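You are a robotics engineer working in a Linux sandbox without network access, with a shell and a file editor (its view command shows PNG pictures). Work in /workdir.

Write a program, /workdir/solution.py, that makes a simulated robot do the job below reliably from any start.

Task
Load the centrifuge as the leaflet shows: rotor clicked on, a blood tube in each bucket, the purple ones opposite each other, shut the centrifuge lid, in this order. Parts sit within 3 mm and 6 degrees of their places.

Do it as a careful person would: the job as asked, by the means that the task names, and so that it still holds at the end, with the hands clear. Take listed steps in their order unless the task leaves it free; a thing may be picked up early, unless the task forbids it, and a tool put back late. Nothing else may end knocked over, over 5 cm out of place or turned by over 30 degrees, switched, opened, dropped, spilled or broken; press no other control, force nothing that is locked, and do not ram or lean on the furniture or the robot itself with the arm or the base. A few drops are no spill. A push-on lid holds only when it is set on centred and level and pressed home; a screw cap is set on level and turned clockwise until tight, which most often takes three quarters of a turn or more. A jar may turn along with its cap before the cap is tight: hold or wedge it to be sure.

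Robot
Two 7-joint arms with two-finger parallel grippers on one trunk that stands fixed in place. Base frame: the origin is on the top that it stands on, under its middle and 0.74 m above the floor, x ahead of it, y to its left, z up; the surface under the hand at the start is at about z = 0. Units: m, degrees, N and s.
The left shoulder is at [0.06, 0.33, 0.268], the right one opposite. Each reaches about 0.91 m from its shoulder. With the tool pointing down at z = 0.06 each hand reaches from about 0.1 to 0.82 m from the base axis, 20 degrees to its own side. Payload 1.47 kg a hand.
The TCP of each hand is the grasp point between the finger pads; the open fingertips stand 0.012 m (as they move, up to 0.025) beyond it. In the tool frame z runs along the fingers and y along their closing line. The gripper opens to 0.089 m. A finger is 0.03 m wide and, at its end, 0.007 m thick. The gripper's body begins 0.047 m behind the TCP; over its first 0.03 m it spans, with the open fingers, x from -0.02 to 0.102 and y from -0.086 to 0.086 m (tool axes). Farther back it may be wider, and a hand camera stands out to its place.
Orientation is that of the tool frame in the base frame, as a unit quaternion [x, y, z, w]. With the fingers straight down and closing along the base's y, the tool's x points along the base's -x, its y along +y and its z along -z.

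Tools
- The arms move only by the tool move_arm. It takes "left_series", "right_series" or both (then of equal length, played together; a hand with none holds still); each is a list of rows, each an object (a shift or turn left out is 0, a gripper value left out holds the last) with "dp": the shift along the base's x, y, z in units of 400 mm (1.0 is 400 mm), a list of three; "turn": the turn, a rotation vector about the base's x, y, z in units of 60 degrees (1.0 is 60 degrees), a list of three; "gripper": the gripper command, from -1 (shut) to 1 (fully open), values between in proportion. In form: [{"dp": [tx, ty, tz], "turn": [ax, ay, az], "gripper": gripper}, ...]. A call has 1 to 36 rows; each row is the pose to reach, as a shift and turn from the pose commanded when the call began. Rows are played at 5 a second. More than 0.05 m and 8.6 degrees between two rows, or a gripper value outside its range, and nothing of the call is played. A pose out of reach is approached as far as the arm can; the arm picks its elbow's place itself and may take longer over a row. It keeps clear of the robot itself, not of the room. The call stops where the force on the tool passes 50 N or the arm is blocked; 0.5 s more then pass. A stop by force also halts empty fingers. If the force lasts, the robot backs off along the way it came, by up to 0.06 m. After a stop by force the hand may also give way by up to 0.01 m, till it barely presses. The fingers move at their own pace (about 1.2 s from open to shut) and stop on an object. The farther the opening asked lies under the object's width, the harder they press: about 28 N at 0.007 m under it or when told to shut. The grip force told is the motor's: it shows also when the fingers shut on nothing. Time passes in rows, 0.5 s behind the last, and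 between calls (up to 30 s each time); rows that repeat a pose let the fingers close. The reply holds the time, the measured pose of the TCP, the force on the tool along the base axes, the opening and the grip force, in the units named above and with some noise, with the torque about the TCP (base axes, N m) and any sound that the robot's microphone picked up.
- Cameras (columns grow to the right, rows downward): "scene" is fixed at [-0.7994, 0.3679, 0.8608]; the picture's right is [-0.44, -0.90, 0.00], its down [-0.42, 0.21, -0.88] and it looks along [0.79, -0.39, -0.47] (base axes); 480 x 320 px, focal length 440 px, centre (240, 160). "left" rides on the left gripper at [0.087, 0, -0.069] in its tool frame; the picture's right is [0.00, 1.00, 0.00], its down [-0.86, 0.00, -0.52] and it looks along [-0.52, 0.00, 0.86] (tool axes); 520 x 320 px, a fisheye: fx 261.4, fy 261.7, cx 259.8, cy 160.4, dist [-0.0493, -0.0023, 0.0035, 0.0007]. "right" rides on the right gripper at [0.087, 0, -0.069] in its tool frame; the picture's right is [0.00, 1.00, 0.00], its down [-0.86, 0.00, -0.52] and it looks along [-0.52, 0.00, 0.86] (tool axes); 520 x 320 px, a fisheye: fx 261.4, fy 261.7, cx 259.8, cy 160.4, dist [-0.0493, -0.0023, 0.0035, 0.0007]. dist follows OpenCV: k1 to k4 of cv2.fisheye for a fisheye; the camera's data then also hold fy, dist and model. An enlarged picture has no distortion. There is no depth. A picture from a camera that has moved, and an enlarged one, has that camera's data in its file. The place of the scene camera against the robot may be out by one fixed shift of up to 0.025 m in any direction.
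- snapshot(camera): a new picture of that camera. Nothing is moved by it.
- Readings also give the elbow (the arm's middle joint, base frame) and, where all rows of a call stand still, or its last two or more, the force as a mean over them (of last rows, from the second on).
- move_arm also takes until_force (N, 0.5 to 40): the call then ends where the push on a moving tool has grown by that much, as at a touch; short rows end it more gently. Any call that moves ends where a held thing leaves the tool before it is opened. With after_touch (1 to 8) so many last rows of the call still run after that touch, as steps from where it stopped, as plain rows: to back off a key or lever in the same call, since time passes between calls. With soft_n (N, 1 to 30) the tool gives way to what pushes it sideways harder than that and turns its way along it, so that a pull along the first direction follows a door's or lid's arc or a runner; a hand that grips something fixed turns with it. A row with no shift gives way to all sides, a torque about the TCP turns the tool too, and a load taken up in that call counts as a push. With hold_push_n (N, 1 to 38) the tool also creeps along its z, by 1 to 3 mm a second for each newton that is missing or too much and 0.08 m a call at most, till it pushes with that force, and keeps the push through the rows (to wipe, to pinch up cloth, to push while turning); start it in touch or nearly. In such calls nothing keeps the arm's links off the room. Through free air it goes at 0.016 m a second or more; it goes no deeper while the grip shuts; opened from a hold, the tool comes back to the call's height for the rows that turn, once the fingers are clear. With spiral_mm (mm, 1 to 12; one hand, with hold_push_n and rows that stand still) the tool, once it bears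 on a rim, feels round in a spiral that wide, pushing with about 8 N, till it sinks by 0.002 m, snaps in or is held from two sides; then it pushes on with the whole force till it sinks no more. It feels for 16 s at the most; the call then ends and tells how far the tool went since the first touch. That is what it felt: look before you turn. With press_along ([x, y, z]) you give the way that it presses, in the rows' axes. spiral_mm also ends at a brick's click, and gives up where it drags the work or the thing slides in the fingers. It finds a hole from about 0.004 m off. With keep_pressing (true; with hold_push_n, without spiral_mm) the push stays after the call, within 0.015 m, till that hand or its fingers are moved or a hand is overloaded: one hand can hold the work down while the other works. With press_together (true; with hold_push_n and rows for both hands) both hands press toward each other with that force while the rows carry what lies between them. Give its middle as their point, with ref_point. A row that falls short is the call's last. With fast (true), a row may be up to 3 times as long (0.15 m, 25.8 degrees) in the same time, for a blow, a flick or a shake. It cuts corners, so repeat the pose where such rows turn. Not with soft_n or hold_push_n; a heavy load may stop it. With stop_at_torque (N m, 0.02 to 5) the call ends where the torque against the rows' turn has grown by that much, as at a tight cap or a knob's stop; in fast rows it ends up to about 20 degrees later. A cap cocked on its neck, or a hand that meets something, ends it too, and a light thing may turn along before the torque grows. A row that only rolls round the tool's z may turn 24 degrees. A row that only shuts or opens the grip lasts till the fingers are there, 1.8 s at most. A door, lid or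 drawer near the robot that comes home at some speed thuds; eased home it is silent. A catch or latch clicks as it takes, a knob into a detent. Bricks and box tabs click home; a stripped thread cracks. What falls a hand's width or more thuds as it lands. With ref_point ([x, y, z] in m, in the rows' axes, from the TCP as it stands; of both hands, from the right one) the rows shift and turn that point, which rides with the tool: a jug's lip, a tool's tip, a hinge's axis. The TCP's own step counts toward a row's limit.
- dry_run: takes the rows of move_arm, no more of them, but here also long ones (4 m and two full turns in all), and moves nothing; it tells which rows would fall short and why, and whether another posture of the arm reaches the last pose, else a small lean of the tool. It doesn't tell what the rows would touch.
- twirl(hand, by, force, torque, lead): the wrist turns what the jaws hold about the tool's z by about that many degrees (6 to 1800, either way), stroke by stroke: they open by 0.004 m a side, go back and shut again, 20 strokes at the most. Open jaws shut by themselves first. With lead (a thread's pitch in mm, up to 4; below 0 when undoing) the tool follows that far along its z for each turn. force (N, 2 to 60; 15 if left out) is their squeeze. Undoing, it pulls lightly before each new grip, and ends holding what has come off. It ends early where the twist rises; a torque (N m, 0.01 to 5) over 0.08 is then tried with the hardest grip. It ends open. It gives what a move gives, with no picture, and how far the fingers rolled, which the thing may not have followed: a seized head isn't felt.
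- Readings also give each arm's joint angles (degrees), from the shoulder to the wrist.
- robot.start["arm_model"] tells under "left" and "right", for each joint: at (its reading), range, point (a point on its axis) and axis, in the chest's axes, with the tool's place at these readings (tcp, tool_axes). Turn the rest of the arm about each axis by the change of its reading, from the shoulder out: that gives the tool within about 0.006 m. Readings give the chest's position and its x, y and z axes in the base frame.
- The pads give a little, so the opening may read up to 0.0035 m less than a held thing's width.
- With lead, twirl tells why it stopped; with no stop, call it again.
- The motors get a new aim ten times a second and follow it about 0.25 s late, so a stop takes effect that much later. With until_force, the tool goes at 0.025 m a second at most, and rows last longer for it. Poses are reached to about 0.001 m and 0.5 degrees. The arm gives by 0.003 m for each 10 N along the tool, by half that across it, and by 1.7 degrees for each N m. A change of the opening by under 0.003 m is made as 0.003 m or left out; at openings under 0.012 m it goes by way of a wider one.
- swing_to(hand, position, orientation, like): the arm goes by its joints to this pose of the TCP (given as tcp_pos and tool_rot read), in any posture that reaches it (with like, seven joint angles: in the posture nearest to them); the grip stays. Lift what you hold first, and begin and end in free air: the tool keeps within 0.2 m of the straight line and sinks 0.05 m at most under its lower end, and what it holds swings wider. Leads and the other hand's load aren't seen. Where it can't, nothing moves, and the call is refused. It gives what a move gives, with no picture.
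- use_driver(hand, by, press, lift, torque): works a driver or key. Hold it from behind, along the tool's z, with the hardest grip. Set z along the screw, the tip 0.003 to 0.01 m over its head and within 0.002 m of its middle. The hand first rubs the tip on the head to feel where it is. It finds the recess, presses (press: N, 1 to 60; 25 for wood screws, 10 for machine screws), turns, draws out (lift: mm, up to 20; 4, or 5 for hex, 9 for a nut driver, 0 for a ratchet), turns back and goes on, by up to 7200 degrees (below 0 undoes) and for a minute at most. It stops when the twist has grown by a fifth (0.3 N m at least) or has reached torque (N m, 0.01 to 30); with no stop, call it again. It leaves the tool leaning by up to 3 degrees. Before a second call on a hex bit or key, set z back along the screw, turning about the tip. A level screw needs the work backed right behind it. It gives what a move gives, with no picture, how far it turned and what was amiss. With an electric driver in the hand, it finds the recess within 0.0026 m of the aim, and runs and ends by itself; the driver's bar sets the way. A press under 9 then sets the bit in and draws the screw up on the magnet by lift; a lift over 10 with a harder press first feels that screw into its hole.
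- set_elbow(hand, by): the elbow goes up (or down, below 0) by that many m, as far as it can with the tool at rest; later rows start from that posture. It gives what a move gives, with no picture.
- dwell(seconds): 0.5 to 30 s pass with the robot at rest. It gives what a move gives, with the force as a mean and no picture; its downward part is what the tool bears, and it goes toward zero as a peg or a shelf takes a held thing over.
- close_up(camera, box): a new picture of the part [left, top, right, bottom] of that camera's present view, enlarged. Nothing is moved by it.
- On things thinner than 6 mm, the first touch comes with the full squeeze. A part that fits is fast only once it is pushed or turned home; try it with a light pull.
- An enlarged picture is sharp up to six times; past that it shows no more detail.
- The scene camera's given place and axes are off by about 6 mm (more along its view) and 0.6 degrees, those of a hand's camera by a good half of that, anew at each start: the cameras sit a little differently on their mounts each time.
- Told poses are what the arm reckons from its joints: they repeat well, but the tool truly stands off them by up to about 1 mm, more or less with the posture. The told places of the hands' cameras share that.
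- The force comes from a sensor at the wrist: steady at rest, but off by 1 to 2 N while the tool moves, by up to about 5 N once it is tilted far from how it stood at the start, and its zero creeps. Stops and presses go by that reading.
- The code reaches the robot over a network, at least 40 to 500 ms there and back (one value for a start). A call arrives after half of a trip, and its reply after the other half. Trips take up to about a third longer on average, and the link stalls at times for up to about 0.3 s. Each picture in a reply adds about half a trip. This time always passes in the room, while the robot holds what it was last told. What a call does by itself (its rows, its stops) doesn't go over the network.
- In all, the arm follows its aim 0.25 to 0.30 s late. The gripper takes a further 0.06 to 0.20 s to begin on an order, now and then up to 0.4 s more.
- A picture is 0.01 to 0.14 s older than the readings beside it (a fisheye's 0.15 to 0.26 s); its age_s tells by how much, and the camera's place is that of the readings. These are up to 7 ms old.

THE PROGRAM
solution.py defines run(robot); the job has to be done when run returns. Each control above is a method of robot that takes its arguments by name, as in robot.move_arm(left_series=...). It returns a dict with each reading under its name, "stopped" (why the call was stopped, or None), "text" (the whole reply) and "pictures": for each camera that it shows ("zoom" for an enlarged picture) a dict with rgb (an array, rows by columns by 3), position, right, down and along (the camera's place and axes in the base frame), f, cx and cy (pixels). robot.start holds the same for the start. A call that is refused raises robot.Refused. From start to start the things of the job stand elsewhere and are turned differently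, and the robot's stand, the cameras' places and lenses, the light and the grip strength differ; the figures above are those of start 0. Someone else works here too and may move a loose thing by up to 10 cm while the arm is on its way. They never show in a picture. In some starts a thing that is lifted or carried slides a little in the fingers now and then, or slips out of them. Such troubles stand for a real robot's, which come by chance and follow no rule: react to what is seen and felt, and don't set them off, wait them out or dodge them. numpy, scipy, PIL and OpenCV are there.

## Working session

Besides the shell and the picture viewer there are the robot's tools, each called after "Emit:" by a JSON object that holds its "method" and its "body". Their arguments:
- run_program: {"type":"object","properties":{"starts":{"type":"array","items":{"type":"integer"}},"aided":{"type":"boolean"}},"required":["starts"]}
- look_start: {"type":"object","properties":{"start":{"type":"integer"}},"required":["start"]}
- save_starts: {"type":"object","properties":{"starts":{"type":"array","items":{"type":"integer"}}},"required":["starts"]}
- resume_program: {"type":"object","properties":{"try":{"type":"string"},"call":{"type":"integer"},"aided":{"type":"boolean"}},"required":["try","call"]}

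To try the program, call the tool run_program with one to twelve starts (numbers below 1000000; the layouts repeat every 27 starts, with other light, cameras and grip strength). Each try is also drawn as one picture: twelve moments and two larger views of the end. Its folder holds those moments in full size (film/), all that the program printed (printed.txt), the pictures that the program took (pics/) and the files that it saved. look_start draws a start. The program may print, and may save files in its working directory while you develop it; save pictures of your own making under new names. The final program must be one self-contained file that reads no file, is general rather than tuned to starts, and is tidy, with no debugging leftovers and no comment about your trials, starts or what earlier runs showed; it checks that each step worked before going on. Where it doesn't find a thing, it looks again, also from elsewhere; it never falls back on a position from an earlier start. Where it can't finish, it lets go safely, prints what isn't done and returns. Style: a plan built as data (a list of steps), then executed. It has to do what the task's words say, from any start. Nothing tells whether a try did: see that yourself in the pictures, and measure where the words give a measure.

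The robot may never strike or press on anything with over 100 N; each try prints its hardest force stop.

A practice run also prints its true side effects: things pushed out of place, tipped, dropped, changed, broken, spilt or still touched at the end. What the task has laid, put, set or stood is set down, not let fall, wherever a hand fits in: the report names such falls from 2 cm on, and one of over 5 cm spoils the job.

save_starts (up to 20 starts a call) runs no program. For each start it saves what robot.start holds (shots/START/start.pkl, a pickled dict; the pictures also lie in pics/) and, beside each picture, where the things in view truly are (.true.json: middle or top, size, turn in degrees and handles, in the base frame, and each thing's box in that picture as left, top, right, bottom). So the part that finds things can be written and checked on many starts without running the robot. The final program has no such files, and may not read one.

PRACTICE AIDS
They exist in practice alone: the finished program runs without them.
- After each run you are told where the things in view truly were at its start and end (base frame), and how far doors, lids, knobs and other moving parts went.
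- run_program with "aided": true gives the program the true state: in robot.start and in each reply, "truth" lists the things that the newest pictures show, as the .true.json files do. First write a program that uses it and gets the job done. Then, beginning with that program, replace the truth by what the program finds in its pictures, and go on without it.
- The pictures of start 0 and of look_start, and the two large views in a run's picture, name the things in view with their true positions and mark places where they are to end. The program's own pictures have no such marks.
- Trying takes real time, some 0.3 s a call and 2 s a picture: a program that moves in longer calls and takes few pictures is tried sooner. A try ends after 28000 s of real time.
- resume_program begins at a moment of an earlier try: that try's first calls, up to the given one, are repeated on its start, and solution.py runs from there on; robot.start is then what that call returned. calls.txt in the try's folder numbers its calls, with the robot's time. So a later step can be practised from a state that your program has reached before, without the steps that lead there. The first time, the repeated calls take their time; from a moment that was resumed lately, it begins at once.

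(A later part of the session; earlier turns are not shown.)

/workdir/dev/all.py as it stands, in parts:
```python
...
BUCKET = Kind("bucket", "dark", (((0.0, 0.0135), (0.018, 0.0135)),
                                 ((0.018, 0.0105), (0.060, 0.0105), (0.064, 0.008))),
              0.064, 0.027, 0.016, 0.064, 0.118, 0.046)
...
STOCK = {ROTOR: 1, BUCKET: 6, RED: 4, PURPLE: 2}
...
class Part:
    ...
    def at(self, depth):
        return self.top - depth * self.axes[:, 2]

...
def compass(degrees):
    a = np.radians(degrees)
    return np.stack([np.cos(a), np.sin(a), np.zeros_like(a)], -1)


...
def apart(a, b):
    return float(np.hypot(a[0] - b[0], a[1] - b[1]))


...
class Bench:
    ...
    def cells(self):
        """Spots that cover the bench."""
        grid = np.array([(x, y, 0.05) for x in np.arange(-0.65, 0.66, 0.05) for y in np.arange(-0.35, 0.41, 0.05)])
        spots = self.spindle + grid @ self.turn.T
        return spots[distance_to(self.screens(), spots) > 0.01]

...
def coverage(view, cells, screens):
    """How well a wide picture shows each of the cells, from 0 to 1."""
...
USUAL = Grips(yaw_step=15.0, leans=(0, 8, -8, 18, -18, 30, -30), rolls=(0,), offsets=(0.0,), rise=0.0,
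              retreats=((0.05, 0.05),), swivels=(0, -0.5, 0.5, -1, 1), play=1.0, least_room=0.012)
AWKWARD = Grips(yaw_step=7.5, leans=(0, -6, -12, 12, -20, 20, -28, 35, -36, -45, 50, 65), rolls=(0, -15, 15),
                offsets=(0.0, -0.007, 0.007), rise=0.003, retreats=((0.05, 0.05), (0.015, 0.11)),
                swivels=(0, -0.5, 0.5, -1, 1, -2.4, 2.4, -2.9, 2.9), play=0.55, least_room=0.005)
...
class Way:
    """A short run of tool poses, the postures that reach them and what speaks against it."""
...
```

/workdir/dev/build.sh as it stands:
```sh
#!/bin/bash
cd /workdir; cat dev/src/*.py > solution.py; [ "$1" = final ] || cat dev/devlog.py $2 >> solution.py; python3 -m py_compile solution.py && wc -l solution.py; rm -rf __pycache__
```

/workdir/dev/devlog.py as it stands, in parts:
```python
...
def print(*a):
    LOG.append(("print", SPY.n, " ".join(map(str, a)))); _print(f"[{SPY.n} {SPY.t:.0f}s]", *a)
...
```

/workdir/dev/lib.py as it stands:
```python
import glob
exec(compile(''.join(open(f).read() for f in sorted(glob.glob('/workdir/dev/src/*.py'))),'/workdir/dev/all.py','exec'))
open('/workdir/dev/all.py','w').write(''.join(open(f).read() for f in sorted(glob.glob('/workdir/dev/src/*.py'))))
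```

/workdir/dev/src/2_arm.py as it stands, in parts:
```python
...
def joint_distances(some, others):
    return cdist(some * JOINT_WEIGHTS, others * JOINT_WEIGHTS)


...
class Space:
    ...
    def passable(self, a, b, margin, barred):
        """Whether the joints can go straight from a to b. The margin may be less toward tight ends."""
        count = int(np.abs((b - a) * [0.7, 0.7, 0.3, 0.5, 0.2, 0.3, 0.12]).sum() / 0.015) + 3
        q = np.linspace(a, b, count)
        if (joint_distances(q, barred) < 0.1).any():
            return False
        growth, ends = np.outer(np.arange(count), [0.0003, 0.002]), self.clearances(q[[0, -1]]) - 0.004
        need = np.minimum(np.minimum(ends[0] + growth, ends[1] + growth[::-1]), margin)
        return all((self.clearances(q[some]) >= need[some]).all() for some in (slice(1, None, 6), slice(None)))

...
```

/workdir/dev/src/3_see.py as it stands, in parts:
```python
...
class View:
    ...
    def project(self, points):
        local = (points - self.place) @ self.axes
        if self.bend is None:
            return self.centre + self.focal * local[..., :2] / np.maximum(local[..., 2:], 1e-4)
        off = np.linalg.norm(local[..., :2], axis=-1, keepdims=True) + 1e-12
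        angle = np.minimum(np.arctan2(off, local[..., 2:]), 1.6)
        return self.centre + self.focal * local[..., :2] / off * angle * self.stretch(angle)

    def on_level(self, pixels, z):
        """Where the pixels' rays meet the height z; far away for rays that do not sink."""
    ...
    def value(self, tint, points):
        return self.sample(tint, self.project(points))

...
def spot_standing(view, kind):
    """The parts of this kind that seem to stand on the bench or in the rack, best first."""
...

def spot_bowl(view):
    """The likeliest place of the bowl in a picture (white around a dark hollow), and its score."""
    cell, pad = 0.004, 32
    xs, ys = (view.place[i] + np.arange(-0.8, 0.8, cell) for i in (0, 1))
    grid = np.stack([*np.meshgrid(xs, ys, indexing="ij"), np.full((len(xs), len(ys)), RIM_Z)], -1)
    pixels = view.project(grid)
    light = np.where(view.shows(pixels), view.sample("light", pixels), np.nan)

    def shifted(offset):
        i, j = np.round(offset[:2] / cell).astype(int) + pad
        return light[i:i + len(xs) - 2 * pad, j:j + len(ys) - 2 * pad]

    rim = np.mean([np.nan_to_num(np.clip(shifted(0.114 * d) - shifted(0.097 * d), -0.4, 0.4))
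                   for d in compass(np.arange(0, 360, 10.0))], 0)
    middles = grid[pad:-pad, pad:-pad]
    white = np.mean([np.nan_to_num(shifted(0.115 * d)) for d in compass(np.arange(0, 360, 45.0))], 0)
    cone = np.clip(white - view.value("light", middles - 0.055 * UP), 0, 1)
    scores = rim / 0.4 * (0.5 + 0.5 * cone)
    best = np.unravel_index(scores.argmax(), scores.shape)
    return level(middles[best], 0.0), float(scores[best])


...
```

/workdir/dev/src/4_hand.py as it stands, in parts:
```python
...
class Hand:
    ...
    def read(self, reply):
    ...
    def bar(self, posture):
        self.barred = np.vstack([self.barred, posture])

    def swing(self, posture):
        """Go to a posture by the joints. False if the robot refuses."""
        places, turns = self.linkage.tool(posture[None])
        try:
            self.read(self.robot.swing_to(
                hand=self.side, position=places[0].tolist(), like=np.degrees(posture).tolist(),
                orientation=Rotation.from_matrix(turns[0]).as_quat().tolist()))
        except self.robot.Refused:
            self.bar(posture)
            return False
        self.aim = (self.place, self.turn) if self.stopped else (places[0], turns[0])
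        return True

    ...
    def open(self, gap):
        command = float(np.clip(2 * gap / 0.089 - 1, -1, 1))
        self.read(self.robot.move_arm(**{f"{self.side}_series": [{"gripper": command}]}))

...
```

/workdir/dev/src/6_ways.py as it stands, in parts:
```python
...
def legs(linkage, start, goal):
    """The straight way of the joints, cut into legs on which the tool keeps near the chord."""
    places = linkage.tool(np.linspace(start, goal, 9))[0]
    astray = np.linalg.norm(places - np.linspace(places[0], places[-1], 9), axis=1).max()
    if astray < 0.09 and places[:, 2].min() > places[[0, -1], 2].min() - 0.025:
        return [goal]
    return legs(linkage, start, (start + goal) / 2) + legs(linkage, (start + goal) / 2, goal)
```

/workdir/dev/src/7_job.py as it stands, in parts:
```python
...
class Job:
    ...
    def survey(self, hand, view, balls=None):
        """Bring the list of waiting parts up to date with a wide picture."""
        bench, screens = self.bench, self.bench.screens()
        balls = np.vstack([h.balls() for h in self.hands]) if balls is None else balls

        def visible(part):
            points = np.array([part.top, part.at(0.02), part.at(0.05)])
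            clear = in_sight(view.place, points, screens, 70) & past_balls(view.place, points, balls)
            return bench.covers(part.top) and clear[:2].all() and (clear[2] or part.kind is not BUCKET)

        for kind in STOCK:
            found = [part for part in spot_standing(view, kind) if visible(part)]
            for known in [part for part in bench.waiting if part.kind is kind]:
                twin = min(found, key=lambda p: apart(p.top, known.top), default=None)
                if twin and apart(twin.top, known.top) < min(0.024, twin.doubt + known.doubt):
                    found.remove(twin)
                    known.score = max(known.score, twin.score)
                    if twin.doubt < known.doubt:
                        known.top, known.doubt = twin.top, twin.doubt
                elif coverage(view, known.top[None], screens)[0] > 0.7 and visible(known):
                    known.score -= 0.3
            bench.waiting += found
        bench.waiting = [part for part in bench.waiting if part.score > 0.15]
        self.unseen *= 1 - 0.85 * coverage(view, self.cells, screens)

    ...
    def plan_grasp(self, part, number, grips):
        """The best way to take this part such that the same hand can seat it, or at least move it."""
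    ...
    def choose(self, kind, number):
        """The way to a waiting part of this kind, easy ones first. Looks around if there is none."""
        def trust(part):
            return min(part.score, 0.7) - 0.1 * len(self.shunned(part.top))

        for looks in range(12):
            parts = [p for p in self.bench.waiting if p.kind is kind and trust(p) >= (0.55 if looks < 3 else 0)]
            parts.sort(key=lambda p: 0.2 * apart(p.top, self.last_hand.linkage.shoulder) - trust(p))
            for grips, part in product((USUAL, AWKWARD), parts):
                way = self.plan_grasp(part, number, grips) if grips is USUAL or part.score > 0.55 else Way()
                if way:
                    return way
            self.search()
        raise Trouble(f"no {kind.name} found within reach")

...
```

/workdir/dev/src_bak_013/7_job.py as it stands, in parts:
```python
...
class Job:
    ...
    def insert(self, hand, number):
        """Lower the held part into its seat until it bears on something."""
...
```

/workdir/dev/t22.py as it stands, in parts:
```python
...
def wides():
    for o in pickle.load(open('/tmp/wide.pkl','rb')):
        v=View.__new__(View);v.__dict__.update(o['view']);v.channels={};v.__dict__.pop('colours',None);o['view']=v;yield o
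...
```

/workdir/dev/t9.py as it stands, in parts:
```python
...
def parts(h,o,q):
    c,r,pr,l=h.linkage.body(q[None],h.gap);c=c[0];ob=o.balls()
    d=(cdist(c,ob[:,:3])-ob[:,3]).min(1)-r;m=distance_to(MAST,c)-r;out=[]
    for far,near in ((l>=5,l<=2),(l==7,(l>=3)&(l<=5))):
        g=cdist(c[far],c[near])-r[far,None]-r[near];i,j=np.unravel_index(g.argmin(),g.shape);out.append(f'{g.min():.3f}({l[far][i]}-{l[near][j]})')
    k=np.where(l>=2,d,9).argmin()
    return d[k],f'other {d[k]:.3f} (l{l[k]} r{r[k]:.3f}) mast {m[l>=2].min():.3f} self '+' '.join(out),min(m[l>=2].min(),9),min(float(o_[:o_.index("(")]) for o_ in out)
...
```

View /workdir/v/m1.png

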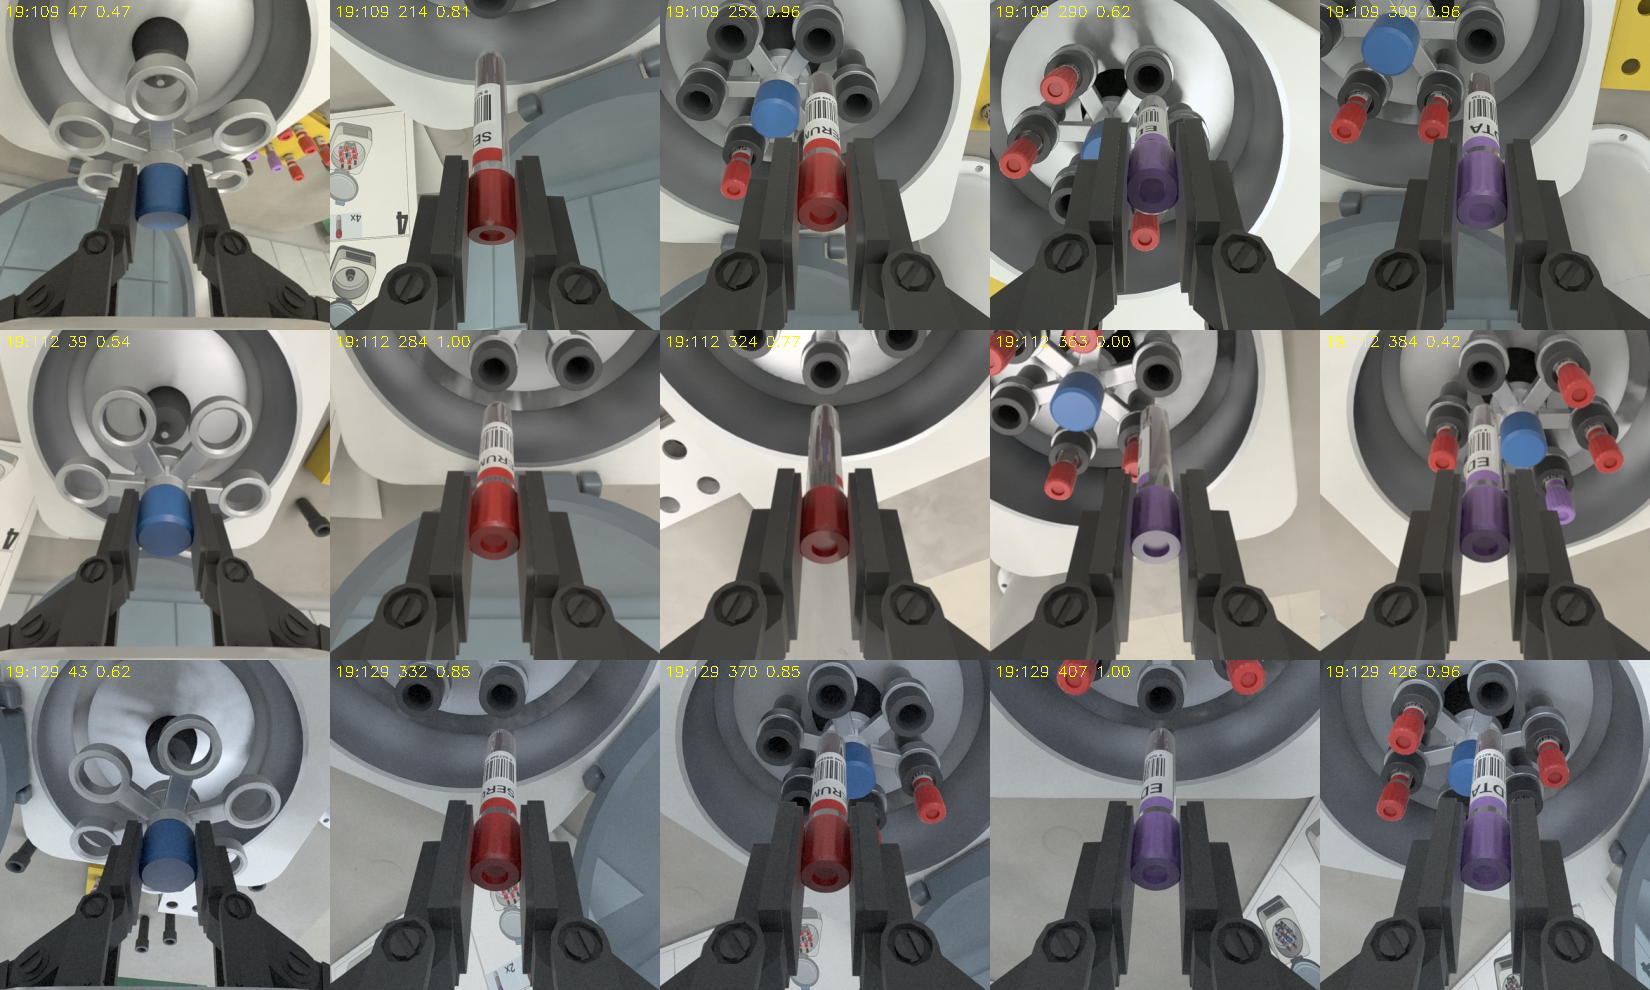

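```bash
cd /workdir/dev; python3 - <<'E'
s=open('src/3_see.py').read()
s=s.replace('''def spot_bowl(view):''','''def like_a_hole(view, bucket, bench_light):
    """From 0 to 1: how much a seeming bucket is ringed by white, as a hole in a rack is."""
    middle = view.on_level(view.project(bucket.at(0.02)), 0.04)
    ring = view.value("light", middle + 0.021 * compass(np.arange(0, 360, 30.0)))
    return float(np.clip((np.percentile(ring, 25) - bench_light) / 0.25, 0, 1))


def spot_bowl(view):''')
open('src/3_see.py','w').write(s)
s=open('src/7_job.py').read()
s=s.replace('''        for kind in STOCK:
            found = [part for part in spot_standing(view, kind) if visible(part)]
''','''        shown = coverage(view, self.cells, screens)
        bench_light = np.median(view.value("light", self.cells[shown > 0])) if shown.any() else np.inf
        for kind in STOCK:
            found = [part for part in spot_standing(view, kind) if visible(part)]
            for part in found if kind is BUCKET else ():
                part.score *= 1 - 0.75 * like_a_hole(view, part, bench_light)
''')
s=s.replace("self.unseen *= 1 - 0.85 * coverage(view, self.cells, screens)","self.unseen *= 1 - 0.85 * shown")
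s=s.replace('''            for grips, part in product((USUAL, AWKWARD), parts):
                way = self.plan_grasp(part, number, grips) if grips is USUAL or part.score > 0.55 else Way()
                if way:
                    return way
''','''            sure = [part for part in parts if part.score > 0.75]
            for grips, some in ((USUAL, sure), (AWKWARD, sure), (USUAL, parts[len(sure):]), (AWKWARD, parts[len(sure):])):
                for part in some:
                    way = self.plan_grasp(part, number, grips) if grips is USUAL or part.score > 0.55 else Way()
                    if way:
                        return way
''').replace("parts.sort(key=lambda p: 0.2 * apart(p.top, self.last_hand.linkage.shoulder) - trust(p))","parts.sort(key=lambda p: (p.score <= 0.75, 0.2 * apart(p.top, self.last_hand.linkage.shoulder) - trust(p)))")
open('src/7_job.py','w').write(s)
s=open('src/4_hand.py').read()
s=s.replace('''        except self.robot.Refused:
            self.bar(posture)''','''        except self.robot.Refused:
            self.bar((self.posture + posture) / 2)''')
open('src/4_hand.py','w').write(s)
E
python3 lg.py 19:109 60 80 | cut -c1-150 | grep -v "waiting\|fit "; python3 lg.py 19:112 55 70 | cut -c1-150 | grep -v "waiting\|fit ";  python3 lg.py 19:112 214 226 | cut -c1-150 | grep -v "waiting\|fit "
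```

```text
60 107s l swing [296.0 43.8 478.8] F[0.0 -0.3 -0.4] g47.6 q[59 -20 -7 97 -1 96 -10] dq3 
61 109s l swing [43.1 17.9 713.7] F[-0.2 -0.2 -0.3] g47.6 q[114 -17 -16 54 1 110 -10] dq3 
62 111s r swing [403.6 81.9 404.4] F[-0.4 0.1 0.3] g52.9 q[57 -4 -10 98 7 66 118] dq4 
63 114s r swing [96.9 215.2 135.5] F[0.1 0.0 -0.4] g52.9 q[84 12 1 125 12 28 150] dq1 
64 snapshot right
65 close_up right
66 dry_run None
67 116s r move_ [96.2 215.6 135.4] F[-0.3 0.0 -0.2] g52.9 1r [-1 -0 -0] 
68 119s r move_ [92.4 230.6 71.4] F[-0.3 0.0 -0.3] g52.9 14r [-4 15 -64]until_force=6 
69 121s r move_ [92.5 230.4 71.4] F[-0.4 -0.1 -0.1] g26.5 1r  
70 124s r move_ [95.4 215.9 181.2] F[-0.4 0.0 -0.3] g26.5 6r [4 -15 110] 
71 126s l swing [-46.5 221.8 694.7] F[-0.2 -0.3 -0.6] g47.6 q[78 -29 23 47 1 137 -12] dq2 
72 128s r swing [150.6 38.9 430.0] F[-0.4 0.2 -0.6] g26.5 q[72 -16 3 100 1 96 151] dq4 
73 REFUSED swing_to [68 44 0 58 -8 62 -154] it found no way there; nothing moved
74 REFUSED swing_to [69 40 0 61 -6 64 -137] it found no way there; nothing moved
75 REFUSED swing_to [72 42 -1 56 -3 62 -134] it found no way there; nothing moved
76 REFUSED swing_to [68 43 1 61 -2 55 -136] it found no way there; nothing moved
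  ## hang a bucket in ring 1: no free way for the right arm
77 136s r swing [355.5 342.5 233.2] F[-0.2 -0.3 -0.5] g26.5 q[80 45 -27 60 26 62 160] dq2 
78 close_up right
79 137s r move_ [355.2 342.5 233.5] F[-0.5 -0.4 -0.3] g26.5 1r [-0 0 0] 
80 144s r move_ [354.9 342.2 129.0] F[-0.5 -0.5 0.3] g26.5 29r [0 0 -113]until_force=4 STOP stopped in row 29  
55 snapshot left
56 close_up left
57 dry_run None
58 118s l move_ [113.2 -212.8 134.5] F[-0.1 0.0 0.1] g52.8 1r [-0 6 0] 
59 123s l move_ [104.7 -227.1 71.2] F[-0.1 -0.2 0.1] g52.8 15r [-8 -13 -64]until_force=6 
60 124s l move_ [105.1 -226.8 70.9] F[0.0 -0.2 0.2] g26.9 1r  
61 126s l move_ [113.4 -212.9 181.4] F[0.1 -0.2 -0.1] g26.9 6r [8 13 110] 
62 128s r swing [-143.5 -257.2 589.7] F[0.1 0.0 0.1] g47.7 q[103 -31 37 72 -3 132 143] dq7 
63 130s l swing [147.1 -154.0 391.6] F[0.1 -0.2 -0.2] g26.9 q[74 -8 -0 103 14 72 129] dq1 
64 REFUSED swing_to [62 37 0 70 -11 59 -143] it found no way there; nothing moved
65 REFUSED swing_to [64 33 0 72 -8 59 -125] it found no way there; nothing moved
66 REFUSED swing_to [68 37 -5 70 -9 54 -129] it found no way there; nothing moved
67 REFUSED swing_to [64 35 -8 71 -1 58 -137] it found no way there; nothing moved
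  ## hang a bucket in ring 1: no free way for the left arm
68 139s l swing [410.3 -266.2 280.4] F[0.3 -0.1 -0.2] g26.9 q[94 41 -55 72 39 66 158] dq2 
69 140s l swing [418.0 -279.1 233.3] F[-0.1 -0.2 -0.2] g26.9 q[95 49 -60 72 49 65 157] dq3 
70 close_up left
214 433s l move_ [176.6 -295.7 134.5] F[-0.2 -0.2 -0.6] g41.3 1r  
215 436s l swing [198.4 -340.7 209.4] F[-0.3 -0.1 -0.3] g41.3 q[74 40 3 64 6 69 40] dq1 
216 439s l swing [217.5 -324.1 197.4] F[-0.3 -0.2 -0.9] g41.3 q[79 30 -5 87 11 48 114] dq1 
217 REFUSED swing_to [78 33 0 88 6 55 128] it found no way there; nothing moved
218 442s l swing [217.3 -324.3 198.1] F[-0.3 -0.1 -0.7] g41.3 q[79 30 -5 86 11 48 114] dq1 
219 REFUSED swing_to [78 33 0 88 6 55 128] it found no way there; nothing moved
220 444s l swing [217.3 -324.3 198.1] F[-0.4 -0.4 -0.7] g41.3 q[79 30 -5 86 11 48 114] dq1 
221 REFUSED swing_to [78 33 0 88 6 55 128] it found no way there; nothing moved
222 446s l swing [217.3 -324.3 198.1] F[-0.4 -0.1 -0.7] g41.3 q[79 30 -5 86 11 48 114] dq1 
223 REFUSED swing_to [78 33 0 88 6 55 128] it found no way there; nothing moved
  ## hang a bucket in ring 6: no free way for the left arm
   chosen bucket [167 -294] left 9.0 lean -6
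224 454s l move_ [217.3 -324.3 198.1] F[-0.4 -0.3 -0.8] g41.3 1r  
225 456s r swing [-90.7 -138.0 601.6] F[0.4 0.3 0.5] g37.6 q[97 -36 17 84 3 113 140] dq6 
226 462s l swing [175.4 -217.8 346.2] F[-0.2 -0.3 -0.9] g41.3 q[70 3 7 99 4 62 -129] dq7 
```

```bash
cd /workdir/dev; python3 - <<'E'
s=open('src/2_arm.py').read()
s=s.replace('''        if (joint_distances(q, barred) < 0.1).any():
            return False
''','''        to_barred = joint_distances(q, barred)
        if (to_barred < np.minimum(0.1, to_barred[0])).any():
            return False
''')
open('src/2_arm.py','w').write(s)
s=open('src/6_ways.py').read()
s=s.replace('''    if astray < 0.09 and places[:, 2].min() > places[[0, -1], 2].min() - 0.025:
''','''    dip = places[[0, -1], 2].min() - places[:, 2].min()
    if astray < 0.09 and dip < 0.025 and np.abs(goal - start).max() < 3.3:
''')
open('src/6_ways.py','w').write(s)
E
cat mock.py | head -70; python3 - <<'E'
import sys; sys.path.insert(0,'/workdir/dev')
from t22 import *
o=next(wides());v=o['view'];print([like_a_hole(v,p,5.) for p in spot_standing(v,BUCKET)][:3])
E
```

```text
"""offline planner test: perception replaced by the truth, motion by ideal kinematics"""
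import sys,time; sys.path.insert(0,'/workdir/dev')
from lib import *
import vis
class Mock:
    class Refused(Exception): pass
    def __init__(s,start): s.start=start; s.swings=0; s.travel=0
def fake(job):
    def swing(h,q):
        job.robot.swings+=1; job.robot.travel+=np.degrees(np.abs(q-h.posture).max())
        p,r=h.linkage.tool(q[None]);h.place,h.turn,h.posture=p[0],r[0],q;h.aim=(p[0],r[0]);h.stopped=None;return True
    for h in job.hands: h.swing=lambda q,h=h:swing(h,q)
def put(h,q):
    p,r=h.linkage.tool(q[None]);h.place,h.turn,h.posture=p[0],r[0],q
def lean_of(R): return round(float(np.degrees(np.arcsin(R[2,0]))))
def trial(s,seed=None):
    d=vis.start(s);c,r,b=vis.cframe(s);c=c+0.012*b;T=vis.truth(s)
    job=Job(Mock(d));fake(job);B=job.bench=Bench(c,heading(r));out=[];t0=time.process_time()
    for hand in sorted(job.hands,key=lambda h:apart(h.linkage.shoulder,c)):
        P=rolls_over(hand,job.far_space(hand,job.column(job.other(hand))),c+RIM_Z*UP)
        if P is None: out.append(hand.side[0].upper()+'-');continue
        job.approach(hand,P);put(hand,P[-1]);hand.spindle=c;out.append(hand.side[0].upper()+str(round(np.degrees(np.arccos(-hand.turn[2,2]+-1e-9)))))
    for t in T:
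        k={'rotor':ROTOR,'bucket':BUCKET,'blood tube':RED}.get(t['name'])
        if k: B.waiting.append(Part(k,level(t['centre'],k.rest_z),np.eye(3),1.0))
    B.rotor_degrees=B.degrees
    def nosearch(): raise Trouble('unreachable '+str([p.top[:2].round(3) for p in B.waiting if p.kind is k]))
    job.search=nosearch
    for k in (ROTOR,BUCKET,RED):
        n=0
        for _ in range(10):
            if not [p for p in B.waiting if p.kind is k]: break
            try:
                w=job.choose(k,n);part=w.goal
                h=w.hand;h.gap=w.grips.gap(k);job.approach(h,w.postures);B.waiting.remove(part);h.gap=k.width
                if w.grips is USUAL: B.vacated.append(part)
                h.load=gripped(part,w.places[2],w.turns[2]);put(h,w.postures[-1])
                L=lean_of(w.turns[0]);out.append(f"{h.side[0].upper()}{w.cost:.1f}"+(f'/{L}' if L else ''))
                if w.grips is not USUAL: out.append(f"<yaw {heading(w.turns[0][:,0]):.0f} roll {np.degrees(np.arcsin(w.turns[0][2,1])):.0f} off {(w.places[2]-grip_pose(part,w.turns[2]))[:2].round(3)} lift {w.places[3,2]-w.places[2,2]:.3f} q {np.degrees(w.postures[2]).round()} room {job.room_to_take(h,part,w.grips).clearances(w.postures).min(0).round(3)}>")
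                v=job.plan_seating(h,h.load,n)
                if v: B.seated.append(v.goal);n+=1
                else: v=job.plan_parking(h,h.load);B.waiting.append(v.goal);out.append('park')
                job.approach(h,v.postures);h.load=None;put(h,v.postures[0])
            except Trouble as e:
                out.append(f'!!{e}')
                for h in job.hands: h.load=None
                if 'unreach' in str(e): break
        out.append('|')
    w=cheapest(job.plan_shutting(h) for h in job.workers)
    if np.isfinite(w.cost):
        try: job.approach(w.hand,w.postures)
        except Trouble as e: out.append(f'!!{e}')
        out.append(f'lid {w.hand.side[0]} {w.cost:.1f} {lean_of(w.turns[0])} {lean_of(w.turns[-1])}')
    else: out.append('!!lid')
    print(s,' '.join(out),'swings',job.robot.swings,round(job.robot.travel),f'cpu {time.process_time()-t0:.0f}',flush=True)
if __name__=='__main__':
    for s in (map(int,sys.argv[1:]) if sys.argv[1:] else range(27)): trial(s)
[0.0, 0.008487701416015625, 0.0]
```

```bash
cd /workdir/dev; OMP_NUM_THREADS=1 python3 mock.py 0 | cut -c1-200; cd ..; dev/build.sh dev
```

```text
0 R12 L12 R1.8 | L3.6 R2.9 R3.2/-8 R1.2 R2.6/8 R2.8/-8 | R1.0 R0.8 R0.4 R0.2 R0.2 R0.2 | lid r 0.7 0 0 swings 74 3174 cpu 16
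1848 solution.py
```

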